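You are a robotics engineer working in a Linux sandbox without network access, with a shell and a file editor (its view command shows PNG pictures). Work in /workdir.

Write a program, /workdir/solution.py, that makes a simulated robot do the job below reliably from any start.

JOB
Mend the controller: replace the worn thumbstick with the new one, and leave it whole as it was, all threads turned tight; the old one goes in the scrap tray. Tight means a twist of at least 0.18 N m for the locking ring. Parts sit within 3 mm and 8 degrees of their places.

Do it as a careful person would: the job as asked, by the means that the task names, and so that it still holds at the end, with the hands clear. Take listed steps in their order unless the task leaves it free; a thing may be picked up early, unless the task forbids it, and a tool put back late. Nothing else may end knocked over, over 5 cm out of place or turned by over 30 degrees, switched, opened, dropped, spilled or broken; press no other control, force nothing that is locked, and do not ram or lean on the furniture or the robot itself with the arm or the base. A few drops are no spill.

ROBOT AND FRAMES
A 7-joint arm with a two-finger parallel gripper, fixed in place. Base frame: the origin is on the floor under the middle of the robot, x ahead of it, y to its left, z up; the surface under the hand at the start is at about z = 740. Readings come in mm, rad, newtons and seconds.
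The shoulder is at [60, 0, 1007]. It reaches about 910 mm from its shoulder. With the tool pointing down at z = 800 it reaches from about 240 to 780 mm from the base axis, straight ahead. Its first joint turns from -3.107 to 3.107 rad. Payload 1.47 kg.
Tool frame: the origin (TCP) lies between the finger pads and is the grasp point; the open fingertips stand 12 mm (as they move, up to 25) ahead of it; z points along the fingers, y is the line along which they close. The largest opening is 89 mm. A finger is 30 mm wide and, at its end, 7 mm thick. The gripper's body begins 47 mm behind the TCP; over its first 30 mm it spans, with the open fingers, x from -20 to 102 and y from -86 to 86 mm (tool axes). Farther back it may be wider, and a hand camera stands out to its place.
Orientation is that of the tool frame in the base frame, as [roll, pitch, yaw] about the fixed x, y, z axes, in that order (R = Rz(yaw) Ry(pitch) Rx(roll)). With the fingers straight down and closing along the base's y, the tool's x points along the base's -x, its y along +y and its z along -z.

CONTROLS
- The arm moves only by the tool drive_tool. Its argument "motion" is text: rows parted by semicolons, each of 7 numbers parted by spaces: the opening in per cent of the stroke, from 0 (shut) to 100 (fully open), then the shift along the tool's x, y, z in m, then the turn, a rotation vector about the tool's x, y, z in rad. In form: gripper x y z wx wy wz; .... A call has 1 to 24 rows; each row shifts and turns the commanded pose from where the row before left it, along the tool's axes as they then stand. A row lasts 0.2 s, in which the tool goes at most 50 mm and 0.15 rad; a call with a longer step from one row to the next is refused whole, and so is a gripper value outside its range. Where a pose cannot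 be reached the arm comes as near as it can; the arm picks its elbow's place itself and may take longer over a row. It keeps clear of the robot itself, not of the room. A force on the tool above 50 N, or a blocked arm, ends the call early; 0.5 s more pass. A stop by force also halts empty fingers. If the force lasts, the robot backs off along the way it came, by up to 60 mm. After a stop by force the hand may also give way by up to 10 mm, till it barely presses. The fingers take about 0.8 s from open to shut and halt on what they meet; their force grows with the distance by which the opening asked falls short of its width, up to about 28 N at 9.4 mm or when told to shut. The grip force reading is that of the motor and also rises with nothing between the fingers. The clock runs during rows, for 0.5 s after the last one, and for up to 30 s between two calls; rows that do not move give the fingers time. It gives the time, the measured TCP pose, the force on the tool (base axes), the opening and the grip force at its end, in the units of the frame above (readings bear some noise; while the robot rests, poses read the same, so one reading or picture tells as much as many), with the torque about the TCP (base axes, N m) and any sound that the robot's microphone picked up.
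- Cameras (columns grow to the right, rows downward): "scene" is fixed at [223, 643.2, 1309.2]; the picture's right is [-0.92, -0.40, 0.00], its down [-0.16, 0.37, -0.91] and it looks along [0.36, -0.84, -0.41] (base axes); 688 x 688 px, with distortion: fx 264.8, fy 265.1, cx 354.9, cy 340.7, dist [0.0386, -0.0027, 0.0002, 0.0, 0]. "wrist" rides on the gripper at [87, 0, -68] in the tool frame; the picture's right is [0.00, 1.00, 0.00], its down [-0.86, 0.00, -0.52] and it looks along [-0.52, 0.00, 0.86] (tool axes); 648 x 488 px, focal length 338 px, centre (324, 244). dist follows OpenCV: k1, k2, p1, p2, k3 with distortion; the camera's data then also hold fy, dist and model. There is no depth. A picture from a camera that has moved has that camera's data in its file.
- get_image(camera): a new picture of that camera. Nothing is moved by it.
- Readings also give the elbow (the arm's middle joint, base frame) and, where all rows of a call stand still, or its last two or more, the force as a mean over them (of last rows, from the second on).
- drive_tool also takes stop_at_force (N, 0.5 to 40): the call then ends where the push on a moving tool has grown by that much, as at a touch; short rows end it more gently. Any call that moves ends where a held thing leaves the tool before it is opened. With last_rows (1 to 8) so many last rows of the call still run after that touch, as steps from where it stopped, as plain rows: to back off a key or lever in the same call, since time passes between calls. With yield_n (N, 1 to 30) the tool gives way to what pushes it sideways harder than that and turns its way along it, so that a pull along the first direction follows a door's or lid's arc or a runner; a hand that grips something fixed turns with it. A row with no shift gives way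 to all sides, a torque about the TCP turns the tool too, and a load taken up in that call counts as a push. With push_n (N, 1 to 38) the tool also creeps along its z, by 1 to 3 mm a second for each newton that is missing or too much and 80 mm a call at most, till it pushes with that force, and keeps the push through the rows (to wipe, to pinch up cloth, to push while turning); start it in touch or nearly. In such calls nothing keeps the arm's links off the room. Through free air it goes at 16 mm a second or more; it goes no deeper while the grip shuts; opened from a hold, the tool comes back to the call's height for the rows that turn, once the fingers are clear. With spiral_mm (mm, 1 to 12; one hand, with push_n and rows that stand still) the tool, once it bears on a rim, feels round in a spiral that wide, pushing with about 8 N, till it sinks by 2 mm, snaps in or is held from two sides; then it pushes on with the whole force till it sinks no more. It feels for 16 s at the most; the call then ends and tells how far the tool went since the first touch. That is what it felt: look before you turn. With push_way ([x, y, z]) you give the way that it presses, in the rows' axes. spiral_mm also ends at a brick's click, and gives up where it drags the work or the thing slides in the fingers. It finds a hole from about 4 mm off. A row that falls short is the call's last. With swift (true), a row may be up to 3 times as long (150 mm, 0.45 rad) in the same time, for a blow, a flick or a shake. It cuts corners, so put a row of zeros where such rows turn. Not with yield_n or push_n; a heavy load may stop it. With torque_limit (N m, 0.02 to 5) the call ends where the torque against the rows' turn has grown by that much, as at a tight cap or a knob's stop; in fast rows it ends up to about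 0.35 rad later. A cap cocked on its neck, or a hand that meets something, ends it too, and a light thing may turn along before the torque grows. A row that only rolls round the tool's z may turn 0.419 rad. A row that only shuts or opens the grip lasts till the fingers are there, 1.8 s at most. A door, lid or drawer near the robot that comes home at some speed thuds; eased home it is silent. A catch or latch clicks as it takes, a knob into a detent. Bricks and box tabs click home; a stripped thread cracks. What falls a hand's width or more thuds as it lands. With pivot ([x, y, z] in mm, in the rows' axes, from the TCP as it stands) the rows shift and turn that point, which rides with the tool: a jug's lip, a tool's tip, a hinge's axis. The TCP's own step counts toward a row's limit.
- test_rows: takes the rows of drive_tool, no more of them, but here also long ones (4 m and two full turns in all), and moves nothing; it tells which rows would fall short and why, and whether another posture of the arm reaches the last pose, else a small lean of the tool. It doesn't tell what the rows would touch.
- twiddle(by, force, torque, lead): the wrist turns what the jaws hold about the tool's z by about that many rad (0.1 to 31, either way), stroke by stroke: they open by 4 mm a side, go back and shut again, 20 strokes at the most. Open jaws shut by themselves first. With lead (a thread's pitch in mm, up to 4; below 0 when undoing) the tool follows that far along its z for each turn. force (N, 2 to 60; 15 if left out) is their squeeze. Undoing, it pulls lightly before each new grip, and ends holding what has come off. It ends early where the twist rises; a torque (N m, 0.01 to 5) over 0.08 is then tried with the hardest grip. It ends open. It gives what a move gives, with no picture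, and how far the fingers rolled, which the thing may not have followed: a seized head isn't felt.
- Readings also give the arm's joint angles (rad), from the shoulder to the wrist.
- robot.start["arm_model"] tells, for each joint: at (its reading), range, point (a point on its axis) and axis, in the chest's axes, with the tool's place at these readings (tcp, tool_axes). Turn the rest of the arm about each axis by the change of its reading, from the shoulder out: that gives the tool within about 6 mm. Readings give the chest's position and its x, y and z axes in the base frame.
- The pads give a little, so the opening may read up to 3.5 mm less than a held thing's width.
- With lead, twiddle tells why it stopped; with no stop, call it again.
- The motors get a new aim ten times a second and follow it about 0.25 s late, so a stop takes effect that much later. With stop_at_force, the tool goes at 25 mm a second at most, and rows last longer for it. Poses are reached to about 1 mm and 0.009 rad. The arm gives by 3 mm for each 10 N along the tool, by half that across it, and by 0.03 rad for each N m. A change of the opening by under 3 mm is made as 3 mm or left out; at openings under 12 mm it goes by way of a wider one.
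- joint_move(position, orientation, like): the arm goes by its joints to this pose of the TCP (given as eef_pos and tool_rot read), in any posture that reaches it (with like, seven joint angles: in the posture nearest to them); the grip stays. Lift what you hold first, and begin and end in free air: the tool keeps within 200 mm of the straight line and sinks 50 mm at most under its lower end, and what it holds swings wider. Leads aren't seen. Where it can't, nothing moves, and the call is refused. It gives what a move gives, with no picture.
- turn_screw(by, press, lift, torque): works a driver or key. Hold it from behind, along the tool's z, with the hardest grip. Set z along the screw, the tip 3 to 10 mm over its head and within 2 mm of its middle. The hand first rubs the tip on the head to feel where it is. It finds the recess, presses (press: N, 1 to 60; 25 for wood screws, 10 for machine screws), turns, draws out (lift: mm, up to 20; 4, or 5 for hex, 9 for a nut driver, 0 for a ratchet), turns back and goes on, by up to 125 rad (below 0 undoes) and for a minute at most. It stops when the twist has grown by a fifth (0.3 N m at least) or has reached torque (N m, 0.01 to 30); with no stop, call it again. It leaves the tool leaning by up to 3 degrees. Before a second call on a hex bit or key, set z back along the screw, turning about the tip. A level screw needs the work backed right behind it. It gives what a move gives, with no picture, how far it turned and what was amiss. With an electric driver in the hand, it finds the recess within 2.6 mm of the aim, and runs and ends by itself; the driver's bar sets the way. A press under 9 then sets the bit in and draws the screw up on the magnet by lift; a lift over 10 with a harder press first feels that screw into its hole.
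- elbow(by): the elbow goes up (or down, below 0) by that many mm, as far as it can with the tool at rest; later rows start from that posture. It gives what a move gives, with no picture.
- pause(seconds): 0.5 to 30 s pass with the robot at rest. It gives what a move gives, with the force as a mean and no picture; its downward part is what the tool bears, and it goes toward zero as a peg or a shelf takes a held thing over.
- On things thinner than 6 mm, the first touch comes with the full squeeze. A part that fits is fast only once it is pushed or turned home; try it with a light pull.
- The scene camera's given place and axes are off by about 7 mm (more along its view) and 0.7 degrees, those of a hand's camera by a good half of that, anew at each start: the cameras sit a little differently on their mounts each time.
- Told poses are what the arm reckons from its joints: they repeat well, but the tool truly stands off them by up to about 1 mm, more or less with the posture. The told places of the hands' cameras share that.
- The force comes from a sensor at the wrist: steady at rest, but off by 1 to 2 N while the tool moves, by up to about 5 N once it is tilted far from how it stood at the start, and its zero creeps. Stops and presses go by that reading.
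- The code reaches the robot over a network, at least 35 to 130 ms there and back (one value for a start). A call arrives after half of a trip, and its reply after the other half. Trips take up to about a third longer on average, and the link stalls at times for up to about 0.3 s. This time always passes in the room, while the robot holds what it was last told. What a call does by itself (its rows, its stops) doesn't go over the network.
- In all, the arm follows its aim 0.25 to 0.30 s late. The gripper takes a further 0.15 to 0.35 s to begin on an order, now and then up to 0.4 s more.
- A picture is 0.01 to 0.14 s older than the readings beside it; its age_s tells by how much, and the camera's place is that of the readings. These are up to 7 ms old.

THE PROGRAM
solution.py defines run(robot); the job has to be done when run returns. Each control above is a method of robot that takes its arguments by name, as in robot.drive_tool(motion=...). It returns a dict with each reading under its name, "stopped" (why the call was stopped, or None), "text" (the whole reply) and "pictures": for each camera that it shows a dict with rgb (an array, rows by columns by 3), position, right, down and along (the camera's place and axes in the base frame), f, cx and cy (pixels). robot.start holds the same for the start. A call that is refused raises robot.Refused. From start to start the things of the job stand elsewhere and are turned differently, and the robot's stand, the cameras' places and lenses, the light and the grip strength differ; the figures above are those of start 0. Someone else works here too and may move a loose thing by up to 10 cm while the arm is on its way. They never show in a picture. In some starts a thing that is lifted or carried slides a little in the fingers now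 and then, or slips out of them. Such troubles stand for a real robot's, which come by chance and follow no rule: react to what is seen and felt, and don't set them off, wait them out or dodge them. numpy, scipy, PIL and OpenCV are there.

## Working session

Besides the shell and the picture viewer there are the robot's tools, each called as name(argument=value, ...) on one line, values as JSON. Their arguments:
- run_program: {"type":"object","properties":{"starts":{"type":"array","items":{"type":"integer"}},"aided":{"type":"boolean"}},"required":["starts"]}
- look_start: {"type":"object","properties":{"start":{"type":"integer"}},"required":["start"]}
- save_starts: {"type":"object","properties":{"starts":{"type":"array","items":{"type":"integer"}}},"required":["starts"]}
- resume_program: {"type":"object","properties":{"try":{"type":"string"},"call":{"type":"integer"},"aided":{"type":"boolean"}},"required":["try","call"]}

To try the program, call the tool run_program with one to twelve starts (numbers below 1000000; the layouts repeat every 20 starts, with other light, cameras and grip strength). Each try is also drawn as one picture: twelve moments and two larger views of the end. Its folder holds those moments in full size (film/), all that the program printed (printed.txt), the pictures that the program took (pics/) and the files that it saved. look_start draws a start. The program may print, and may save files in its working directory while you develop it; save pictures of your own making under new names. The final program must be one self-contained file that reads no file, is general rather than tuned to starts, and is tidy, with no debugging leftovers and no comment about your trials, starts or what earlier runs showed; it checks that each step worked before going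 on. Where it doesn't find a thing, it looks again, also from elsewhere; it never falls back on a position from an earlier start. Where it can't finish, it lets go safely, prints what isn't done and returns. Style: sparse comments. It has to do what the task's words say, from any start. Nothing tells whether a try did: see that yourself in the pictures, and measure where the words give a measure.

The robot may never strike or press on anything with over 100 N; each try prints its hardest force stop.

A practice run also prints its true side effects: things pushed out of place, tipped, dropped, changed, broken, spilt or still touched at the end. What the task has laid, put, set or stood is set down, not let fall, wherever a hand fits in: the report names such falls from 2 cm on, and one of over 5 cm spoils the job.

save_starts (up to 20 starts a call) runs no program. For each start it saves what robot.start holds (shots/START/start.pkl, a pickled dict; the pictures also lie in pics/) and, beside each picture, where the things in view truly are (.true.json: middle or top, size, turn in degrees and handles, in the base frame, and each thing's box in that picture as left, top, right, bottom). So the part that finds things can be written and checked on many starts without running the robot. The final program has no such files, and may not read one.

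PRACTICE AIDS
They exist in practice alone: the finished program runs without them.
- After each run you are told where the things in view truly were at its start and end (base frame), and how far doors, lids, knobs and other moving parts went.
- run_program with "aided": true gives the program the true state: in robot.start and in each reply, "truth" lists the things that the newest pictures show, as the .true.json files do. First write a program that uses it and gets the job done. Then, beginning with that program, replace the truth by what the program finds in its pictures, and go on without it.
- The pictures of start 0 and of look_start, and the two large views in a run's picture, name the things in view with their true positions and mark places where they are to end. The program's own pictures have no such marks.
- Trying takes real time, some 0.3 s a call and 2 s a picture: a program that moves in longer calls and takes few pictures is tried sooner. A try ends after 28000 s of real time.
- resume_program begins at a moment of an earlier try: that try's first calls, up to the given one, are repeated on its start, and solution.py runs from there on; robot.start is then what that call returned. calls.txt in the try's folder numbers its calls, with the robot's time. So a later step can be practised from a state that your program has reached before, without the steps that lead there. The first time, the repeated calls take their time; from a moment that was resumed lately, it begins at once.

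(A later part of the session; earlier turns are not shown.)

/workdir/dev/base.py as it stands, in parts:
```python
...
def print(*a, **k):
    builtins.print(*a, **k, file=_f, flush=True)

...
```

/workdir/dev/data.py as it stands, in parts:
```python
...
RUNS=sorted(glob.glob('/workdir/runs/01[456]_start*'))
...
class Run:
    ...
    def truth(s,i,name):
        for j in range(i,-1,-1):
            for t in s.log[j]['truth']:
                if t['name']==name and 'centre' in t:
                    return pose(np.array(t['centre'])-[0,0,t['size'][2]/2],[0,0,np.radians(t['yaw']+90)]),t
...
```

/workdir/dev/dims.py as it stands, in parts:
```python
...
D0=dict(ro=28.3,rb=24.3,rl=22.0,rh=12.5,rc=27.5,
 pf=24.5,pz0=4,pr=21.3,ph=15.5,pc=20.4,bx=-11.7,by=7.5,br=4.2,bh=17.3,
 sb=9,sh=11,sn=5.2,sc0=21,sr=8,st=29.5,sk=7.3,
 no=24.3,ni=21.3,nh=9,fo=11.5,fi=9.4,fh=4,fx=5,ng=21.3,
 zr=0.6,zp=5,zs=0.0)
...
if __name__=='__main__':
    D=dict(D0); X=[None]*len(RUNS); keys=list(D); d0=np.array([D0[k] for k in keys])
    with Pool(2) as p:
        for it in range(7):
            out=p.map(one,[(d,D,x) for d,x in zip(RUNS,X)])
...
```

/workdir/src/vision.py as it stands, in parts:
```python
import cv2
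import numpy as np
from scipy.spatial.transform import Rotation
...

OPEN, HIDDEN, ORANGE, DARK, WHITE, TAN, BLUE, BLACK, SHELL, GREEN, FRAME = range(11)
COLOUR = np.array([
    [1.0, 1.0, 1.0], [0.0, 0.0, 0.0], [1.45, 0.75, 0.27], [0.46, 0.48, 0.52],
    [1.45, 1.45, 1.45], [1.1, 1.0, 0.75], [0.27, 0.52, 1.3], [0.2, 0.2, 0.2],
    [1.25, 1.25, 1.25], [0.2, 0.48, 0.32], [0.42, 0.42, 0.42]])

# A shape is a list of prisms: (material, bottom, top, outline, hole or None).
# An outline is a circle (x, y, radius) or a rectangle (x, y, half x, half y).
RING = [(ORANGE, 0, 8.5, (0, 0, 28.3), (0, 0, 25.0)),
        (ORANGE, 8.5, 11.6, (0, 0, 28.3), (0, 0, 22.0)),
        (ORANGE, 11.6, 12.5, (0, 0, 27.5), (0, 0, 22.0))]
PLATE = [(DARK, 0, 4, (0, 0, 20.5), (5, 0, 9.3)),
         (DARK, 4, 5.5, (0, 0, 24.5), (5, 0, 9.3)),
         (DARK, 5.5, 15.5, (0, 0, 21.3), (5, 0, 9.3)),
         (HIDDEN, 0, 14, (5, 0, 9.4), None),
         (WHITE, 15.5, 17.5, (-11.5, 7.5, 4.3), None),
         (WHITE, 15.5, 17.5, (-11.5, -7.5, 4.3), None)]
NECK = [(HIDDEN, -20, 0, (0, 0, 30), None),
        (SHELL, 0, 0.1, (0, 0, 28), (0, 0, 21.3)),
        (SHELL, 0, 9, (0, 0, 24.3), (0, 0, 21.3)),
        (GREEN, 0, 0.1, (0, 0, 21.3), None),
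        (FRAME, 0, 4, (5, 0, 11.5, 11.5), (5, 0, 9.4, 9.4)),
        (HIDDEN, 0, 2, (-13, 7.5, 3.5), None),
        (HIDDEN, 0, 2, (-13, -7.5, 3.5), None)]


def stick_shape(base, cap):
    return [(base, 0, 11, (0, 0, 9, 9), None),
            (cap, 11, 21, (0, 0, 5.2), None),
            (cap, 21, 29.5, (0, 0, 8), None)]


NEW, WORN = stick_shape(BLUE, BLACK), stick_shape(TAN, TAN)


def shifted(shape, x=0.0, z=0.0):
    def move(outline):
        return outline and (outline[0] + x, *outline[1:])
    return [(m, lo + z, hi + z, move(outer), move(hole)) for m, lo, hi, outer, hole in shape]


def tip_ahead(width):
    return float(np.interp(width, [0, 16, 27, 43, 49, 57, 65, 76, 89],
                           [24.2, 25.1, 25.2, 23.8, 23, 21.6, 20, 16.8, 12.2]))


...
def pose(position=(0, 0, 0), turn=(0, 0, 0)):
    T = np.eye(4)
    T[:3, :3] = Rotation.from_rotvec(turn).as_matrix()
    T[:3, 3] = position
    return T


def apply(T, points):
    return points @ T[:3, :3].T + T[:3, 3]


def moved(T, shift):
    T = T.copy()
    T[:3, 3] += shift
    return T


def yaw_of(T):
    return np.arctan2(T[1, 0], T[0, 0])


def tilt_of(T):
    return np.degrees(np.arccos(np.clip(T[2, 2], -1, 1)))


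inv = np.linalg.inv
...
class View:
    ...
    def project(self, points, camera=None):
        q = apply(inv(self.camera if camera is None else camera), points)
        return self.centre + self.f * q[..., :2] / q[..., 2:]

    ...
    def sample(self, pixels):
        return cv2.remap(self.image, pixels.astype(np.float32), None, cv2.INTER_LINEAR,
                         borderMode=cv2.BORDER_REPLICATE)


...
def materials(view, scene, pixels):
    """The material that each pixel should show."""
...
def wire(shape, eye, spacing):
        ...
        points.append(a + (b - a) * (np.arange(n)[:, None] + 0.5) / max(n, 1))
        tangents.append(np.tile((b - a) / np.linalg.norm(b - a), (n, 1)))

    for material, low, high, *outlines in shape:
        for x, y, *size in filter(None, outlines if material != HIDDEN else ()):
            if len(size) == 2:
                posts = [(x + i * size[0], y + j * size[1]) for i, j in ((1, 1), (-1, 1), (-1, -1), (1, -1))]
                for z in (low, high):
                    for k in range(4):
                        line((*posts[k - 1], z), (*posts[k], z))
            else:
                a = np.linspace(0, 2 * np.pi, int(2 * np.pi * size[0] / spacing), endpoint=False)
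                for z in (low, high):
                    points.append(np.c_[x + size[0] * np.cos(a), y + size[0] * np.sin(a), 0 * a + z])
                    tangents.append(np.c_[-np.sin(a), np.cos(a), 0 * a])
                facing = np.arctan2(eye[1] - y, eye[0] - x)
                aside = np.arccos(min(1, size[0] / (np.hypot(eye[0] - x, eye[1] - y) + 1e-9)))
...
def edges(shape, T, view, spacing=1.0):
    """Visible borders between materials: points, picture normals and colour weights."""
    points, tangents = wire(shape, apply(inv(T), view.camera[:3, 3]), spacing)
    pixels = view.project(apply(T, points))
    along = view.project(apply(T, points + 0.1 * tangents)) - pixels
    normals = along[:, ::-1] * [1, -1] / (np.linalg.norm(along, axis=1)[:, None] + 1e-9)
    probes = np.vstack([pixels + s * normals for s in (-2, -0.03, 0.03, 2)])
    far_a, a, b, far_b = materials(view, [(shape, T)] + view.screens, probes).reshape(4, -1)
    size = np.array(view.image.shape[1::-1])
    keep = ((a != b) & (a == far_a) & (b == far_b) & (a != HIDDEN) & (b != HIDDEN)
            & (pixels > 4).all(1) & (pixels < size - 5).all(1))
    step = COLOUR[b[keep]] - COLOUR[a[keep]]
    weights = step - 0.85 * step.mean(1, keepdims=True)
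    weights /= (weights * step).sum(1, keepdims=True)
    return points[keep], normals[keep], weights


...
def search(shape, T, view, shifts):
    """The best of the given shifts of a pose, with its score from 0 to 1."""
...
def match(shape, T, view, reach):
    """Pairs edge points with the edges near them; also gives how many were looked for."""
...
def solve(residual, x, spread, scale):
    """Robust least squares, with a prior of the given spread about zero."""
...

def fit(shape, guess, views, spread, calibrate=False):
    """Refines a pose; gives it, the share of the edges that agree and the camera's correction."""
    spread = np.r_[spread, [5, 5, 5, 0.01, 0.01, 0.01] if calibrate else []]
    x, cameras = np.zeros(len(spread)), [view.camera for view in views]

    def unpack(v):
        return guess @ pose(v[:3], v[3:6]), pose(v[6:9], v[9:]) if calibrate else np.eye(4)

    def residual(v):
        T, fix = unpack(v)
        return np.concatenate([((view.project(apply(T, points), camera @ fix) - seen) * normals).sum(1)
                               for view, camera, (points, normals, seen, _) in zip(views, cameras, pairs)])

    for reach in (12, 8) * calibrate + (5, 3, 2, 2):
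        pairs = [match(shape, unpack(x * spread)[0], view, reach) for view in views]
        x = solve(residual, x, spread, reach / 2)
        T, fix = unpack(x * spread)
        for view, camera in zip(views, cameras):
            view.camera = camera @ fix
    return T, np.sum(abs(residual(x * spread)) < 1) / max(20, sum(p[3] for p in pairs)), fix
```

```bash
cd /workdir; python3 - <<'EOF'
s=open('src/vision.py').read()
a=s.index('OPEN, HIDDEN'); b=s.index('def tip_ahead')
s=s[:a]+'''OPEN, HIDDEN, ORANGE, DARK, WHITE, TAN, BLUE, BLACK, SHELL, GREEN, FRAME = range(11)
COLOUR = np.array([
    [0.72, 0.72, 0.72], [0.0, 0.0, 0.0], [0.95, 0.56, 0.29], [0.37, 0.38, 0.4],
    [1.1, 1.1, 1.12], [0.79, 0.74, 0.62], [0.27, 0.45, 0.8], [0.17, 0.17, 0.17],
    [0.82, 0.83, 0.86], [0.14, 0.28, 0.21], [0.24, 0.25, 0.26]])

# A shape is a list of prisms: (material, bottom, top, outline, hole or None).
# An outline is a circle (x, y, radius) or a rectangle (x, y, half x, half y).
RING = [(ORANGE, 0, 8.5, (0, 0, 28.1), (0, 0, 25.8)),
        (ORANGE, 8.5, 11.45, (0, 0, 28.1), (0, 0, 21.65)),
        (ORANGE, 11.45, 12.35, (0, 0, 27.25), (0, 0, 21.65))]
PLATE = [(DARK, 0, 3.15, (0, 0, 20.5), None),
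         (DARK, 3.15, 4.65, (0, 0, 24.3), None),
         (DARK, 4.65, 14.7, (0, 0, 21.2), None),
         (DARK, 14.7, 15.7, (0, 0, 20.4), None),
         (HIDDEN, 14.7, 15.8, (5, 0, 9.6), None),
         (WHITE, 15.7, 17.9, (-12.1, 7.05, 4.05), None),
         (WHITE, 15.7, 17.9, (-12.1, -7.05, 4.05), None)]
NECK = [(HIDDEN, -20, -0.2, (0, 0, 30), None),
        (SHELL, -0.1, 0, (0, 0, 28), (0, 0, 21.5)),
        (SHELL, 0, 7.7, (0, 0, 24.1), (0, 0, 21.75)),
        (GREEN, -0.1, 0, (0, 0, 21.5), None),
        (FRAME, 0, 4.3, (5, 0, 11.65, 11.65), (5, 0, 9.65, 9.65)),
        (HIDDEN, 0, 2, (-13, 7.5, 3.5), None),
        (HIDDEN, 0, 2, (-13, -7.5, 3.5), None)]


def stick_shape(base, cap):
    return [(base, 0, 10.5, (0, 0, 8.9, 8.9), None),
            (cap, 10.5, 21.6, (0, 0, 5.65), None),
            (cap, 21.6, 28.4, (0, 0, 7.8), None),
            (cap, 28.4, 29.2, (0, 0, 7.05), None)]


def shifted(shape, x, z):
    def move(outline):
        return outline and (outline[0] + x, *outline[1:])
    return [(m, lo + z, hi + z, move(outer), move(hole)) for m, lo, hi, outer, hole in shape]


'''+s[b:]
s=s[:s.index('def fit(')]+'''def misfit(view, T, pairs, camera=None):
    points, normals, seen, _ = pairs
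    return ((view.project(apply(T, points), camera) - seen) * normals).sum(1)


def fit(shape, guess, view, spread):
    """Refines a pose; gives the share of the edges that agree with it, and the pose."""
    def unpack(v):
        return pose(guess[:3, 3] + v[:3], v[3:]) @ moved(guess, -guess[:3, 3])

    x, spread = np.zeros(6), np.array(spread)
    for reach in (5, 4, 3, 2, 2):
        pairs = match(shape, unpack(x * spread), view, reach)
        x = solve(lambda v: misfit(view, unpack(v), pairs), x, spread, reach / 2)
    T = unpack(x * spread)
    return np.sum(abs(misfit(view, T, pairs)) < 1) / max(30, pairs[3]), T


def grid(first, second, reach, step):
    ticks = np.arange(-reach, reach + 0.1, step)
    return (ticks[:, None, None] * first + ticks[:, None] * second).reshape(-1, 3)


def best_fit(shape, guesses, view, shifts, spread, tries=3):
    found = sorted((search(shape, T, view, shifts) for T in guesses), key=lambda f: -f[0])
    fits = [fit(shape, T, view, spread) for score, T in found[:tries] if score > 0.2]
    return max(fits, key=lambda f: f[0], default=(0.0, None))


def calibrate(shape, sightings, level):
    """The camera's true place on the hand, from views of one upright thing at a known level."""
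    pairs = [match(shape, T, view, 2) for view, T in sightings]
    x, y = np.mean([T[:2, 3] for _, T in sightings], 0)
    start = pose([x, y, level], [0, 0, yaw_of(sightings[-1][1])])
    spread = np.array([5, 5, 8, 0.007, 0.007, 0.007, 10, 10, 0.1])

    def unpack(v):
        return pose(v[:3], v[3:6]), start @ pose([v[6], v[7], 0], [0, 0, v[8]])

    def residual(v):
        mount, T = unpack(v)
        return np.concatenate([misfit(view, T, p, view.told @ mount) for (view, _), p in zip(sightings, pairs)])

    x = np.zeros(9)
    for scale in (100, 5, 1):
        x = solve(residual, x, spread, scale)
    return (*unpack(x * spread), np.median(abs(residual(x * spread))))


# ---------------------------------------------------------------- finding things

CELL = 2.0
FLOOR_PLAN = np.stack(np.meshgrid(np.arange(100, 1000, CELL), np.arange(-700, 700, CELL), indexing='ij'), -1)
X, Y, Z = np.eye(3)


def from_above(view, z):
    """The picture laid on a level: red over green, green over blue, brightness, and where it is seen."""
    points = np.dstack([FLOOR_PLAN, np.full(FLOOR_PLAN.shape[:2], z)])
    pixels = view.project(points)
    ahead = (points - view.camera[:3, 3]) @ view.camera[:3, 2] > 1
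    seen = ahead & (pixels > 0).all(-1) & (pixels < view.image.shape[1::-1]).all(-1)
    colour = view.sample(np.where(seen[..., None], pixels, 0))
    r, g, b = np.moveaxis(np.log(colour + 0.1), -1, 0)
    return r - g, g - b, colour.mean(-1), seen


def blur(values, mm):
    return cv2.GaussianBlur(values.astype(np.float32), (0, 0), mm / CELL)


def spots(part, view, level, near, radius):
    """Middles of the patches that have about the part's colour and size."""
    *tints, seen = from_above(view, level + part.height / 2)
    mask = part.tint(*tints) & seen
    score = blur(mask, part.size / 2.7) - 0.9 * blur(mask, part.size)
    peak = (score == cv2.dilate(score, np.ones((9, 9)))) & (score > 0.06)
    peak &= np.linalg.norm(FLOOR_PLAN - near[:2], axis=-1) < radius
    return FLOOR_PLAN[peak][np.argsort(-score[peak])[:6]]


def find(part, view, level, near, radius):
    """Poses of the part on about that level, the likeliest first."""
    found = [best_fit(part.shape, [moved(T, [x, y, level]) for T in part.rests], view,
                      grid(X, Y, 13.5, 1.5), [5, 5, 4, 0.03, 0.03, 0.2])
             for x, y in spots(part, view, level, near, radius)]
    return sorted((f for f in found if f[0] > AGREE), key=lambda f: -f[0])


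def find_tray(view, table):
    """The middle and the corners of the red tray, if it is in full view."""
    red, yellow, _, seen = from_above(view, table + 18)
    mask = ((red > 0.45) & (yellow < 0.3) & seen).astype(np.uint8)
    for contour in cv2.findContours(mask, cv2.RETR_EXTERNAL, cv2.CHAIN_APPROX_SIMPLE)[0]:
        box = cv2.minAreaRect((FLOOR_PLAN[contour[:, 0, 1], contour[:, 0, 0]]).astype(np.float32))
        if 70 < min(box[1]) < 125 and 90 < max(box[1]) < 150:
            return np.array([*box[0], table + 4]), cv2.boxPoints(box)
    return None, None


def clearance(views, table):
    """For each cell of the floor plan, how far bare table reaches around it."""
    bare = np.zeros(FLOOR_PLAN.shape[:2], bool)
    for view in views:
        red, yellow, light, seen = from_above(view, table)
        rough = cv2.morphologyEx(np.log(blur(light, 2) + 0.1), cv2.MORPH_GRADIENT, np.ones((3, 3)))
        plain = seen & (abs(red) < 0.1) & (abs(yellow) < 0.1) & (light > 0.5) & (rough < 0.08)
        _, labels, stats, _ = cv2.connectedComponentsWithStats(plain.astype(np.uint8), connectivity=4)
        bare |= labels == 1 + stats[1:, cv2.CC_STAT_AREA].argmax()
    return CELL * cv2.distanceTransform(bare.astype(np.uint8), cv2.DIST_L2, 5)


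# ---------------------------------------------------------------- the parts

AGREE = 0.5


def turns(step, span=360):
    return [pose(turn=np.radians(a) * Z) for a in range(0, span, step)]


@dataclass(eq=False)
class Part:
    name: str
    shape: list
    tint: Callable
    size: float
    height: float
    rests: list
    width: float = 0.0      # between the pads
    depth: float = 0.0      # of the fingertips above the part's foot
    entry: float = 0.0      # height above its place from which it may touch
    place: tuple = (0, 0, 0)
    period: float = 0.0     # of its symmetry, in degrees
    pose: np.ndarray = None


def make_stick(name, base, cap, tint):
    lying = pose([-12, 0, 9], np.radians(92) * Y)
    on_cap = pose([0, 0, 29.2], np.pi * X)
    rests = turns(15, 90) + [T @ lying for T in turns(15)] + [T @ on_cap for T in turns(30, 90)]
    return Part(name, stick_shape(base, cap), tint, 20, 20, rests, 15.6, 13, 7, (5, 0, 0.4), 90)


def make_parts():
    def orange(red, yellow, light):
        return (red > 0.25) & (yellow > 0.3)

    ring = Part('locking ring', RING, orange, 57, 12, [pose(), pose([0, 0, 12.35], np.pi * X)],
                56, 2.5, 12, (0, 0, 1), 0)
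    plate = Part('face plate', PLATE, lambda red, yellow, light: (light < 0.55) & (abs(red) < 0.2),
                 46, 20, turns(15), 42.3, 7.5, 26, (0, 0, 5), 360)
    new = make_stick('new thumbstick', BLUE, BLACK, lambda red, yellow, light: (yellow < -0.25) | (light < 0.3))
    worn = make_stick('worn thumbstick', TAN, TAN,
                      lambda red, yellow, light: (yellow > 0.1) & (red > 0) & (red < 0.25))
    whole = Part('controller', assembly([worn, plate, ring]), orange, 57, 20, turns(15))
    return ring, plate, new, worn, whole


def assembly(parts):
    return NECK + [prism for part in parts for prism in shifted(part.shape, part.place[0], part.place[2])]
'''
s=s.replace("import cv2\n","from dataclasses import dataclass\nfrom typing import Callable\n\nimport cv2\n",1)
open('src/vision.py','w').write(s)
EOF
cat > dev/t3.py <<'EOF'
from data import *
import pickle,time
D,XX=pickle.load(open('dims.pkl','rb'))
ring,plate,new,worn,whole=make_parts()
def show(found,T):
    return ' | '.join('%.2f %s y%.0f t%.0f'%(q,np.round(P[:3,3]-T[:3,3],1),np.degrees(yaw_of(inv(T)@P)),tilt_of(P)) for q,P in found)
def one(a):
    d,x=a; r=Run(d); out=[]
    S=r.truth(2,'locking ring')[0]; S[2,3]=770
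    for i in (0,1):
        v=r.view(i); t=time.time()
        out.append('%s %d W %s  N %s T %s'%(r.name,i,show(find(whole,v,770,np.array([500,0]),2000),S),show(find(new,v,742,np.array([500,0]),2000),r.truth(30,'new thumbstick')[0]),(lambda c: None if c is None else np.round(c[:2]-S[:2,3]))(find_tray(v,740)[0])))
    sg=[]
    for i in (2,3,4,5):
        v=r.view(i); f=find(whole,v,770,S[:3,3],50); sg.append((v,f[0][1]))
    M,T,e=calibrate(whole.shape,sg,770); M3,T3,e3=calibrate(whole.shape,sg[:3],770)
    out.append('   cal dM %s %s  pos %s e %.2f; 3 views %s'%(M[:3,3]-x[:3],np.degrees(Rotation.from_matrix(M[:3,:3]).as_rotvec()-x[3:6]),T[:2,3]-S[:2,3],e,T3[:2,3]-S[:2,3]))
    return out
from multiprocessing import Pool
with Pool(2) as p:
    for o in p.map(one,list(zip(RUNS,XX))[::2]): print('\n'.join(o))
EOF
cd dev; export OMP_NUM_THREADS=1 OPENBLAS_NUM_THREADS=1; time python3 t3.py
```

```text
multiprocessing.pool.RemoteTraceback: 
"""
Traceback (most recent call last):
  File "/workdir/dev/t3.py", line 15, in one
    v=r.view(i); f=find(whole,v,770,S[:3,3],50); sg.append((v,f[0][1]))
                                                              ~^^^
IndexError: list index out of range
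"""

The above exception was the direct cause of the following exception:

Traceback (most recent call last):
  File "/workdir/dev/t3.py", line 21, in <module>
    for o in p.map(one,list(zip(RUNS,XX))[::2]): print('\n'.join(o))
             ~~~~~^^^^^^^^^^^^^^^^^^^^^^^^^^^^^
IndexError: list index out of range

real	0m22.452s
user	0m40.514s
sys	0m0.569s
```

```bash
cd /workdir/dev; python3 - <<'EOF'
s=open('t3.py').read()
s=s.replace("sg.append((v,f[0][1]))","sg+=[(v,f[0][1])] if f else []; out.append('    %d %s'%(i,show(f,S))) if not f or f[0][0]<.8 else 0")
s=s.replace("out.append('   cal dM","out.append('   M %s'%x[:3]+' cal dM")
open('t3.py','w').write(s)
EOF
export OMP_NUM_THREADS=1 OPENBLAS_NUM_THREADS=1; time python3 t3.py
```

```text
3 0 W 1.00 [-0.4 -3.8  0.1] y0 t0 | 0.61 [159.9  93.3   5.5] y35 t5  N  T [  -2. -220.]
3 1 W 0.98 [ 0.4 -2.4  1.2] y0 t0  N  T [   0. -222.]
    4 
    5 
   M [-0.82 -2.68  2.2 ] cal dM [ 0.48 -0.83 -0.11] [-0.18 -0.2   0.31]  pos [-0.16  0.21] e 0.17; 3 views [-0.16  0.21]
11 0 W 0.99 [-0.5 -5.7 -0.8] y0 t0  N  T None
11 1 W 0.98 [-1.  -3.7  0.2] y-0 t1  N  T [  14. -199.]
    4 
    5 
   M [ 1.03 -2.64 -0.53] cal dM [ 0.52 -0.67 -0.02] [-0.15 -0.22  0.37]  pos [0.38 0.34] e 0.21; 3 views [0.38 0.34]
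14 0 W 0.98 [ 0.1 -0.3 -3.2] y1 t0 | 0.52 [185.9  11.6   3.2] y135 t0  N 1.00 [ 0.7 -0.9 -5.6] y-1 t0 | 0.63 [-418.4 -264.     8.3] y-132 t92 | 0.55 [-126.2 -158.3    3.9] y-15 t89 T None
14 1 W 1.00 [-1.2  0.2 -1.9] y1 t0 | 0.53 [159.6 -98.7   0.6] y-122 t1  N 0.73 [-355.2 -334.9    6.8] y178 t92 T [  -1. -216.]
    5 
   M [ 1.69 -0.79 -1.6 ] cal dM [-1.31 -0.72  0.31] [-0.29  0.45 -0.14]  pos [0.02 0.53] e 0.19; 3 views [0.02 0.53]
16 0 W 0.99 [2.4 1.8 1.4] y1 t0  N 0.71 [-410.3 -333.6    8.4] y-89 t92 | 0.62 [  86.3 -326.2   10. ] y-84 t92 T [   4. -215.]
16 1 W 1.00 [0.7 3.2 2.9] y1 t0  N 0.80 [-326.7 -409.5    9.5] y-61 t92 | 0.61 [  90.4 -409.1    9.1] y-77 t92 T [   2. -217.]
    4 
    5 
   M [-0.38 -0.94  5.53] cal dM [-0.64 -0.3  -0.18] [-0.06  0.14 -0.32]  pos [-1.2  -0.71] e 0.17; 3 views [-1.2  -0.71]
2 0 W 0.99 [ -0.4  -4.6 -10.4] y0 t1  N  T None
2 1 W 0.97 [ 0.1 -5.3 -8.1] y0 t1  N  T [   7. -188.]
    5 
   M [-2.06 -2.45 -9.57] cal dM [-0.73 -0.82  0.3 ] [-0.25  0.25  0.13]  pos [-0.12  0.07] e 0.18; 3 views [-0.12  0.07]
6 0 W 1.00 [ 3.4  1.2 -4.7] y1 t0  N 0.55 [ 104.  -334.8   29.2] y65 t179 | 0.54 [-321.5 -340.    27.3] y28 t180 T [   3. -210.]
6 1 W 1.00 [ 2.4  1.4 -4.1] y1 t0  N 0.52 [ -99.1 -253.4    9.5] y164 t92 T [   2. -212.]
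    5 0.61 [ 1.6  1.8 -2.5] y10 t0
   M [-0.98  2.18 -2.06] cal dM [-0.43  0.36  0.51] [ 0.12  0.14 -0.5 ]  pos [-0.16  0.17] e 0.26; 3 views [-0.09  0.13]
9 0 W 0.98 [-2.6 -2.   0.7] y1 t1  N 0.78 [-301.8 -269.1    6.6] y-71 t92 T [  -2. -223.]
9 1 W 1.00 [-2.7  0.2  1.9] y1 t0  N  T [  -1. -223.]
    4 
    5 
   M [2.64 2.2  3.89] cal dM [-0.34 -0.59  0.18] [-0.26  0.03  0.07]  pos [-0.23 -0.22] e 0.16; 3 views [-0.23 -0.22]
22 0 W 0.98 [ 0.2 -8.3 -2.6] y0 t0  N  T None
22 1 W 0.99 [-1.6 -7.  -1.8] y0 t0  N 0.54 [  69.1 -395.2   26.4] y-15 t180 T None
    5 
   M [ 4.   -2.63 -4.09] cal dM [-0.99 -0.69  0.15] [-0.24  0.34  0.03]  pos [ 0.08 -1.01] e 0.19; 3 views [ 0.08 -1.01]
25 0 W 0.98 [ 2.5 -5.3 -0.3] y1 t1  N  T [   1. -222.]
25 1 W 1.00 [ 2.1 -2.9  0.2] y0 t0  N  T [  -6. -222.]
    2 
    4 
    5 
   M [-2.1  -1.16  0.55] cal dM [2.04 0.63 1.1 ] [-0.18 -0.09  0.21]  pos [1.83 0.84] e 0.21; 3 views [1.83 0.84]
28 0 W 1.00 [ 0.9 -3.8 -2.1] y0 t0  N 0.54 [  55.8 -191.1   27.5] y58 t179 T [   2. -218.]
28 1 W 1.00 [ 0.  -3.3 -1.2] y1 t1  N  T [   1. -221.]
    4 
    5 
   M [ 2.54 -2.26 -1.75] cal dM [-0.75 -0.25  0.21] [-0.1   0.19 -0.02]  pos [ 0.28 -0.19] e 0.18; 3 views [ 0.28 -0.19]
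30 0 W 0.86 [-4.4 -3.4 -1.9] y1 t1  N  T [  -4. -218.]
30 1 W 0.98 [-4.6 -3.9 -0.5] y1 t1 | 0.62 [ 270.9 -117.     1.8] y150 t2 | 0.52 [177.3  67.3   3.1] y71 t1  N  T [  -4. -221.]
    4 
    5 
   M [ 5.67 -0.8   0.68] cal dM [-0.67 -1.17  0.21] [-0.31  0.18 -0.07]  pos [-0.27  0.39] e 0.22; 3 views [-0.27  0.39]
34 0 W 0.97 [ 3.9  2.7 -0.4] y0 t1  N 0.57 [-386.2 -252.9    4.5] y-52 t92 T [  -6. -213.]
34 1 W 1.00 [2.5 4.7 2.4] y-0 t0 | 0.74 [167.4 -96.4   0.8] y150 t1  N 0.60 [-335.1 -337.7    7. ] y-57 t92 T [   2. -215.]
    4 
    5 0.59 [1.3 4.8 2.3] y1 t1
   M [-0.72  1.96  4.71] cal dM [-0.12 -0.04 -0.01] [0.02 0.04 0.07]  pos [0.16 0.46] e 0.18; 3 views [0.16 0.46]
49 0 W 0.83 [-5.1  0.7 -3.7] y1 t1  N 0.51 [ -76.2 -271.7    9.1] y120 t93 T [  -7. -207.]
49 1 W 0.99 [-4.2  1.  -2.8] y1 t0 | 0.57 [132.5 110.    6.6] y-47 t4  N 0.69 [ 129.1 -336.6   27.8] y-33 t180 | 0.68 [-227.1 -354.7    5.7] y-84 t92 T [  -5. -210.]
    5 
   M [ 3.76  1.6  -0.07] cal dM [-0.48  0.91 -0.23] [0.29 0.18 0.2 ]  pos [ 0.83 -0.57] e 0.20; 3 views [ 0.83 -0.57]
real	0m42.276s
user	1m18.386s
sys	0m0.958s
```

```bash
cd /workdir; python3 - <<'EOF'
s=open('src/vision.py').read()
a=s.index('COLOUR = '); b=s.index('# A shape is')
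s=s[:a]+'''COLOUR = np.array([
    [0.72, 0.72, 0.72], [0.0, 0.0, 0.0], [0.95, 0.56, 0.29], [0.36, 0.39, 0.44],
    [1.1, 1.14, 1.2], [0.79, 0.74, 0.61], [0.27, 0.44, 0.78], [0.17, 0.18, 0.19],
    [0.8, 0.84, 0.9], [0.14, 0.28, 0.21], [0.24, 0.25, 0.26]])
COLOURFUL = np.isin(range(11), (ORANGE, TAN, BLUE, GREEN))

'''+s[b:]
s=s.replace('''    step = COLOUR[b[keep]] - COLOUR[a[keep]]
    weights = step - 0.85 * step.mean(1, keepdims=True)
''','''    a, b = a[keep], b[keep]
    step = COLOUR[b] - COLOUR[a]
    weights = step - (0.85 * (COLOURFUL[a] | COLOURFUL[b]) * step.mean(1))[:, None]
''')
a=s.index('def from_above'); b=s.index('def find_tray')
s=s[:a]+'''def from_above(view, z):
    """The picture laid on the floor plan at that height, black where nothing is seen."""
    points = np.dstack([FLOOR_PLAN, np.full(FLOOR_PLAN.shape[:2], z)])
    pixels = view.project(points)
    ahead = (points - view.camera[:3, 3]) @ view.camera[:3, 2] > 1
    seen = ahead & (pixels > 0).all(-1) & (pixels < view.image.shape[1::-1]).all(-1)
    return view.sample(np.where(seen[..., None], pixels, 0)) * seen[..., None]


def tint(colour):
    """Red over green and green over blue, as logarithms."""
    return -np.diff(np.log(colour + 0.1), axis=-1)


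def looks_like(colour, material):
    own = COLOUR[material]
    light = colour.mean(-1) / own.mean()
    off = np.linalg.norm(tint(colour) - tint(own), axis=-1)
    return (off < max(0.08, 0.52 * np.linalg.norm(tint(own)))) & (light > 0.35) & (light < 1.8)


def outlines(mask):
    contours = cv2.findContours(mask.astype(np.uint8), cv2.RETR_LIST, cv2.CHAIN_APPROX_SIMPLE)[0]
    return [FLOOR_PLAN[c[:, 0, 1], c[:, 0, 0]].astype(np.float32) for c in contours]


def spots(part, view, level):
    """Middles of the patches that have about the part's colours and size."""
    plan, found = from_above(view, level + part.height / 2), []
    for material in part.colours:
        share = cv2.GaussianBlur(looks_like(plan, material).astype(np.float32), (0, 0), 1)
        for outline in outlines(share > 0.4):
            middle, radius = cv2.minEnclosingCircle(outline)
            if 0.25 < radius / part.size < 1.2 and all(np.hypot(*(middle - f)) > 6 for f in found):
                found.append(np.array(middle))
    return found


def coloured_as(part, T, view):
    """Whether the picture shows the part's main colour where it should."""
    ticks = np.linspace(-1, 1, 31) * (0.6 * part.size + 12)
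    across = (ticks[:, None, None] * view.camera[:3, 0] + ticks[:, None] * view.camera[:3, 1]).reshape(-1, 3)
    pixels = view.project(apply(T, Z * part.height / 2) + across)
    own = materials(view, [(part.shape, T)] + view.screens, pixels) == part.colours[0]
    return own.sum() > 5 and looks_like(view.sample(pixels[None, own]), part.colours[0]).mean() > 0.45


def find(part, view, level, near=(0, 0), radius=np.inf):
    """Poses of the part on about that level, the likeliest first."""
    places = sorted(spots(part, view, level), key=lambda p: np.hypot(*(p - near[:2])))
    found = [best_fit(part.shape, [moved(T, [*p, level]) for T in part.rests], view,
                      grid(X, Y, 13.5, 1.5), [5, 5, 4, 0.03, 0.03, 0.2])
             for p in places[:12] if np.hypot(*(p - near[:2])) < radius]
    return sorted(((q, T) for q, T in found if q > AGREE and coloured_as(part, T, view)), key=lambda f: -f[0])


'''+s[b:]
a=s.index('def find_tray'); b=s.index('# ---------------------------------------------------------------- the parts')
s=s[:a]+'''def find_tray(view, table):
    """The outline of the red tray, if it is in full view."""
    tints = tint(from_above(view, table + 18))
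    for outline in outlines((tints[..., 0] > 0.45) & (tints[..., 1] < 0.3)):
        box = cv2.minAreaRect(outline)
        if 75 < min(box[1]) < 125 and 95 < max(box[1]) < 150:
            return cv2.boxPoints(box)
    return None


def bare_table(view, table):
    plan = from_above(view, table)
    light = cv2.GaussianBlur(plan.mean(-1), (0, 0), 1)
    rough = cv2.morphologyEx(np.log(light + 0.1), cv2.MORPH_GRADIENT, np.ones((3, 3)))
    plain = (abs(tint(plan)) < 0.1).all(-1) & (light > 0.5) & (rough < 0.08)
    _, labels, stats, _ = cv2.connectedComponentsWithStats(plain.astype(np.uint8), connectivity=4)
    return plain & (labels == stats[:, cv2.CC_STAT_AREA][1:].argmax() + 1 if plain.any() else plain)


'''+s[b:]
s=s.replace("    tint: Callable\n","    colours: tuple\n").replace("from typing import Callable\n","")
a=s.index('def make_stick'); b=s.index('def assembly')
s=s[:a]+'''def make_stick(name, base, cap):
    lying = pose([-12, 0, 9], np.radians(92) * Y)
    on_cap = pose([0, 0, 29.2], np.pi * X)
    rests = turns(15, 90) + [T @ lying for T in turns(15)] + [T @ on_cap for T in turns(30, 90)]
    return Part(name, stick_shape(base, cap), (base, cap), 22, 18, rests, 15.6, 13, 7, (5, 0, 0.4), 90)


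def make_parts():
    ring = Part('locking ring', RING, (ORANGE,), 57, 12, [pose(), pose([0, 0, 12.35], np.pi * X)],
                56, 2.5, 12, (0, 0, 1), 0)
    plate = Part('face plate', PLATE, (DARK,), 46, 20, turns(15), 42.3, 7.5, 26, (0, 0, 5), 360)
    new = make_stick('new thumbstick', BLUE, BLACK)
    worn = make_stick('worn thumbstick', TAN, TAN)
    whole = Part('controller', assembly([worn, plate, ring]), (ORANGE,), 57, 16, turns(15))
    return ring, plate, new, worn, whole


'''+s[b:]
open('src/vision.py','w').write(s)
s=open('dev/t3.py').read()
s=s.replace(",np.array([500,0]),2000","").replace("np.round(c[:2]-S[:2,3]))(find_tray(v,740)[0])","np.round(c.mean(0)-S[:2,3]))(find_tray(v,740))")
s=s.replace("sg=[]","sg=[]; lv=find(whole,v,770)[0][1][2,3]").replace("f=find(whole,v,770,S[:3,3],50)","f=find(whole,v,lv,S[:3,3],50)")
open('dev/t3.py','w').write(s)
EOF
cd dev;export OMP_NUM_THREADS=1 OPENBLAS_NUM_THREADS=1; time python3 t3.py
```

```text
3 0 W 1.00 [-0.2 -4.1 -0.2] y0 t0 | 0.78 [162.7  92.4   4. ] y-160 t4 | 0.51 [203.1 -99.    1.7] y-54 t6  N  T [  -2. -220.]
3 1 W 0.98 [ 0.4 -2.4  1.1] y0 t0 | 0.52 [213.5 -87.6   2.2] y-75 t1  N  T [   0. -222.]
   M [-0.82 -2.68  2.2 ] cal dM [ 0.32 -0.16  0.08] [-0.03 -0.1   0.37]  pos [0.12 0.09] e 0.22; 3 views [0.18 0.08]
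11 0 W 0.99 [-0.2 -6.  -1.1] y0 t1  N 0.98 [ 4.4 -5.8 -8.5] y91 t1 T None
11 1 W 0.99 [-0.9 -3.8  0.2] y-0 t0  N  T [  14. -199.]
   M [ 1.03 -2.64 -0.53] cal dM [ 0.58 -0.03  0.18] [ 0.03 -0.2   0.37]  pos [0.55 0.34] e 0.20; 3 views [0.57 0.33]
14 0 W 0.98 [ 0.3 -0.4 -3.4] y1 t0  N  T None
14 1 W 1.00 [-1.2  0.2 -2. ] y1 t0  N  T [  -1. -216.]
   M [ 1.69 -0.79 -1.6 ] cal dM [-0.66  0.73 -0.08] [ 0.2   0.22 -0.36]  pos [-0.08  0.59] e 0.26; 3 views [0.02 0.53]
16 0 W 1.00 [2.4 1.7 1.3] y1 t0  N 1.00 [ 6.2  3.7 -6. ] y-1 t0 T [   4. -215.]
16 1 W 1.00 [0.7 3.2 2.9] y1 t0  N  T [   2. -217.]
   M [-0.38 -0.94  5.53] cal dM [-0.71  0.17  0.07] [ 0.07  0.25 -0.25]  pos [-0.89 -0.67] e 0.21; 3 views [-0.91 -0.65]
2 0 W 0.99 [ -0.1  -4.9 -10.8] y0 t1  N 0.98 [  0.3  -5.8 -10.9] y-2 t1 T None
2 1 W 0.98 [-0.  -5.2 -8. ] y0 t1  N  T None
   M [-2.06 -2.45 -9.57] cal dM [-0.48 -0.13  0.13] [-0.03  0.17  0.06]  pos [-0.14  0.1 ] e 0.19; 3 views [-0.12  0.07]
6 0 W 1.00 [ 3.4  1.  -4.7] y1 t0  N 1.00 [ 3.1  3.6 -3.9] y91 t3 T [   3. -210.]
6 1 W 1.00 [ 2.4  1.4 -4.3] y1 t0  N  T [   2. -212.]
   M [-0.98  2.18 -2.06] cal dM [-0.32  0.05  0.1 ] [ 0.02  0.1  -0.49]  pos [-0.17  0.15] e 0.18; 3 views [-0.09  0.13]
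9 0 W 1.00 [-2.2 -2.7  0.1] y1 t1  N 1.00 [-1.3 -0.2 -5.3] y1 t0 T [  -2. -223.]
9 1 W 1.00 [-2.5 -0.   1.6] y1 t1 | 0.53 [186.9 -90.   -1.8] y-50 t4  N  T [  -1. -223.]
   M [2.64 2.2  3.89] cal dM [0.16 0.15 0.05] [ 0.05 -0.06 -0.04]  pos [-0.12  0.04] e 0.19; 3 views [-0.15  0.02]
22 0 W 0.98 [ 0.4 -8.5 -2.8] y1 t1  N 1.00 [ 1.5 -7.9 -9. ] y-1 t1 T None
22 1 W 1.00 [-1.6 -6.9 -1.9] y0 t0  N  T None
   M [ 4.   -2.63 -4.09] cal dM [-0.59  0.26 -0.13] [ 0.08  0.2  -0.03]  pos [ 0.04 -0.97] e 0.22; 3 views [ 0.07 -1.01]
25 0 W 0.98 [ 2.9 -6.  -0.9] y1 t1  N 1.00 [ 4.4 -6.3 -7.1] y1 t1 T [   1. -222.]
25 1 W 1.00 [ 2.1 -3.   0.1] y0 t0  N 1.00 [ 4.3 -1.7 -7.2] y-0 t1 T [  -6. -222.]
   M [-2.1  -1.16  0.55] cal dM [0.4  0.03 0.23] [ 0.07 -0.14  0.2 ]  pos [-0.24 -0.02] e 0.24; 3 views [-0.26  0.  ]
28 0 W 1.00 [ 1.  -3.8 -2.2] y0 t0  N 1.00 [ 2.5 -2.2 -6.4] y90 t1 T [   2. -218.]
28 1 W 1.00 [ 0.1 -3.3 -1.2] y1 t1  N  T [   1. -221.]
   M [ 2.54 -2.26 -1.75] cal dM [-0.51  0.62 -0.08] [ 0.23  0.17 -0.06]  pos [0.39 0.01] e 0.20; 3 views [0.33 0.  ]
30 0 W 0.87 [-3.9 -4.6 -2.9] y1 t1  N 0.98 [ -1.3  -3.9 -11.1] y1 t2 T [  -4. -218.]
30 1 W 0.98 [-4.5 -3.9 -0.5] y1 t1 | 0.68 [183.9  64.9   1.2] y134 t0 | 0.64 [ 272.3 -116.2   -0.4] y45 t1  N  T [  -4. -221.]
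   M [ 5.67 -0.8   0.68] cal dM [-0.49 -0.36  0.31] [-0.05  0.16 -0.12]  pos [-0.15  0.45] e 0.23; 3 views [-0.13  0.43]
34 0 W 0.98 [ 4.1  2.5 -0.6] y0 t1  N 1.00 [ 7.5  2.5 -5.7] y-2 t0 T [  -6. -213.]
34 1 W 1.00 [2.5 4.7 2.4] y0 t0  N  T [   2. -215.]
   M [-0.72  1.96  4.71] cal dM [-0.1  -0.03  0.08] [0.02 0.04 0.07]  pos [0.18 0.45] e 0.19; 3 views [0.19 0.43]
49 0 W 0.83 [-4.7 -0.6 -4.9] y1 t1  N 1.00 [-3.3  1.4 -4.5] y0 t0 T [  -7. -207.]
49 1 W 0.99 [-4.1  0.8 -2.9] y1 t0 | 0.64 [133.  110.    6.1] y-173 t5  N  T [  -5. -210.]
   M [ 3.76  1.6  -0.07] cal dM [-0.16  0.17  0.04] [0.04 0.06 0.12]  pos [ 0.78 -0.59] e 0.24; 3 views [ 0.83 -0.57]
real	0m54.237s
user	1m38.380s
sys	0m0.896s
```

```bash
cd /workdir/dev; cat > t4.py <<'EOF'
from data import *
import pickle,time
D,XX=pickle.load(open('dims.pkl','rb'))
ring,plate,new,worn,whole=make_parts()
CASES=[(new,0,30,'new thumbstick',742),(new,30,30,'new thumbstick',742),(new,31,31,'new thumbstick',742),(new,37,37,'new thumbstick',770),(ring,11,11,'locking ring',740),(ring,12,11,'locking ring',740),(ring,47,47,'locking ring',740),(ring,53,53,'locking ring',775),
 (plate,12,12,'face plate',775),(plate,19,19,'face plate',740),(plate,39,39,'face plate',740),(plate,45,45,'face plate',775),(worn,20,20,'worn thumbstick',770),(worn,21,21,'worn thumbstick',770),(worn,27,27,'worn thumbstick',744)]
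def one(a):
    d,x=a; r=Run(d); r.mount=pose(x[:3],x[3:6]); out=[]
    for part,i,j,n,lv in CASES:
        T,t=r.truth(j,n); v=r.view(i); t0=time.time(); f=find(part,v,lv,T[:3,3],100); dt=time.time()-t0
        if f:
            q,P=f[0]; per=part.period or 1e-6
            out.append([q,*(P[:3,3]-T[:3,3]),(np.degrees(yaw_of(inv(T)@P))+per/2)%per-per/2,tilt_of(P)-t['tilt'],len(f),dt])
        else: out.append([np.nan]*8)
    return out
from multiprocessing import Pool
with Pool(2) as p: A=np.array(p.map(one,list(zip(RUNS,XX))))
for k,c in enumerate(CASES):
    a=A[:,k]; ok=~np.isnan(a[:,0]); names=np.array([d.split('start')[1] for d in RUNS])
    bad=ok&((np.abs(a[:,1:4])>(3 if c[1] else 9)).any(1)|(abs(a[:,5])>5)|(abs(a[:,4])>5)); g=ok&~bad
    print(c[0].name[:5],c[1],'miss',*names[~ok],'bad',*names[bad])
    if g.any(): print('    mean',a[g].mean(0),'sd',a[g].std(0)[:6],'qmin %.2f'%a[g,0].min())
EOF
export OMP_NUM_THREADS=1 OPENBLAS_NUM_THREADS=1; time python3 t4.py
```

```text
new t 0 miss bad 10 20 30 33
    mean [ 1.    2.92 -1.37 -6.25  0.06  0.69  1.05  0.22] sd [0.   1.43 1.43 1.78 1.39 0.53] qmin 0.98
new t 30 miss bad
    mean [ 1.    0.15 -1.18 -1.52 -0.08  0.33  2.    0.35] sd [0.   0.52 0.71 0.96 0.4  0.14] qmin 0.98
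new t 31 miss bad
    mean [ 0.99  0.16 -0.98 -0.51 -0.1   0.45  2.    0.39] sd [0.01 0.36 0.68 0.4  0.35 0.19] qmin 0.96
new t 37 miss 18 bad 8 25
    mean [ 0.84  0.08 -1.16  1.02  0.19  2.99  2.    0.87] sd [0.08 0.55 0.75 0.63 1.52 0.86] qmin 0.66
locki 11 miss bad
    mean [ 0.93  0.13 -0.4   0.68  0.    0.3   1.    0.11] sd [0.01 0.43 0.72 0.67 0.   0.15] qmin 0.91
locki 12 miss 3 10 11 13 14 15 16 18 2 5 6 8 9 20 22 23 25 26 28 29 30 33 34 35 49 bad
locki 47 miss bad
    mean [ 0.92 -0.15  0.36  1.25 -0.    0.23  1.    0.11] sd [0.03 0.53 0.59 0.43 0.   0.1 ] qmin 0.85
locki 53 miss 18 bad
    mean [0.78 0.43 0.22 1.18 0.   0.36 1.12 0.12] sd [0.02 0.64 0.8  0.75 0.   0.67] qmin 0.74
face  12 miss bad
    mean [ 0.82  0.07 -0.81 -0.58  0.37  0.28  1.96  0.66] sd [0.02 0.38 0.67 0.22 0.37 0.1 ] qmin 0.77
face  19 miss 3 2 23 26 28 34 35 bad
    mean [ 0.94  0.18 -0.18  0.76  0.42  0.25  1.    0.26] sd [0.02 0.6  0.65 0.3  0.27 0.1 ] qmin 0.90
face  39 miss 10 14 15 18 2 6 20 22 23 25 28 33 34 35 49 bad 11 26
    mean [ 0.87 -0.53 -0.41  0.02  0.28  0.68  1.    0.33] sd [0.02 0.63 0.58 0.18 0.77 0.47] qmin 0.83
face  45 miss 3 bad
    mean [ 0.81  0.43 -0.7  -0.1   0.41  0.24  1.17  0.51] sd [0.03 0.58 0.54 0.5  0.29 0.24] qmin 0.74
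worn  20 miss bad 14 15 22
    mean [ 0.84 -0.19 -0.57  1.5  -0.06  3.31  1.    0.2 ] sd [0.05 0.66 0.79 0.91 1.29 0.82] qmin 0.70
worn  21 miss bad 10 14 16 6 8 9 22 28 34 49
    mean [ 0.8  -0.17 -2.3  -0.35  0.43  3.33  1.07  0.21] sd [0.06 0.48 0.49 0.47 2.23 0.91] qmin 0.73
worn  27 miss 3 10 11 13 14 15 16 18 2 5 6 8 9 20 22 23 25 26 28 29 30 33 34 35 49 bad
real	1m0.262s
user	1m52.677s
sys	0m2.919s
```

```bash
cd /workdir; python3 - <<'EOF'
s=open('src/vision.py').read()
s=s.replace('''def looks_like(colour, material):''','''def looks_like(colour, material, slack=1.0):''')
s=s.replace('''    return (off < max(0.08, 0.52 * np.linalg.norm(tint(own)))) & (light > 0.35) & (light < 1.8)
''','''    allowed = slack * max(0.08, 0.52 * np.linalg.norm(tint(own)))
    return (off < allowed) & (light > 0.35) & (light < 1 + 0.8 * slack ** 2)
''')
s=s.replace('''    for material in part.colours:
        share = cv2.GaussianBlur(looks_like(plan, material).astype''','''    for material, slack in product(part.colours, (1.0, 0.75, 0.5)):
        share = cv2.GaussianBlur(looks_like(plan, material, slack).astype''')
s=s.replace("from dataclasses import dataclass\n","from dataclasses import dataclass\nfrom itertools import product\n")
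s=s.replace(".mean() > 0.45",".mean() > 0.3")
open('src/vision.py','w').write(s)
s=open('dev/dims.py').read()
s=s.replace("D=dict(D0); X=[None]*len(RUNS);","D,X=pickle.load(open('dims.pkl','rb')); X=list(X);").replace("range(7)","range(4)")
open('dev/dims.py','w').write(s)
EOF
cd dev; export OMP_NUM_THREADS=1 OPENBLAS_NUM_THREADS=1; python3 dims.py | head -14
```

```text
0 0.05
1 0.03
2 0.02
3 0.01
{'ro': 28.1, 'rb': 25.76, 'rl': 21.66, 'rh': 12.36, 'rc': 27.26, 'pf': 24.29, 'pz0': 3.13, 'pr': 21.23, 'ph': 15.73, 'pc': 20.41, 'bx': -12.09, 'by': 7.03, 'br': 4.07, 'bh': 17.91, 'sb': 8.88, 'sh': 10.38, 'sn': 5.6, 'sc0': 21.6, 'sr': 7.79, 'st': 29.21, 'sk': 7.02, 'no': 24.12, 'ni': 21.74, 'nh': 7.7, 'fo': 11.62, 'fi': 9.66, 'fh': 4.42, 'fx': 4.96, 'ng': 21.51, 'zr': 0.95, 'zp': 4.99, 'zs': 0.37}
WHOLE [0.95 0.25]
RING [0.94 0.24]
NPW [0.82 0.31]
PLATE [0.9  0.26]
NW [0.71 0.41]
NECK [0.88 0.3 ]
NN [0.79 0.29]
NEW [0.94 0.23]
WORN [0.28 0.13]
```

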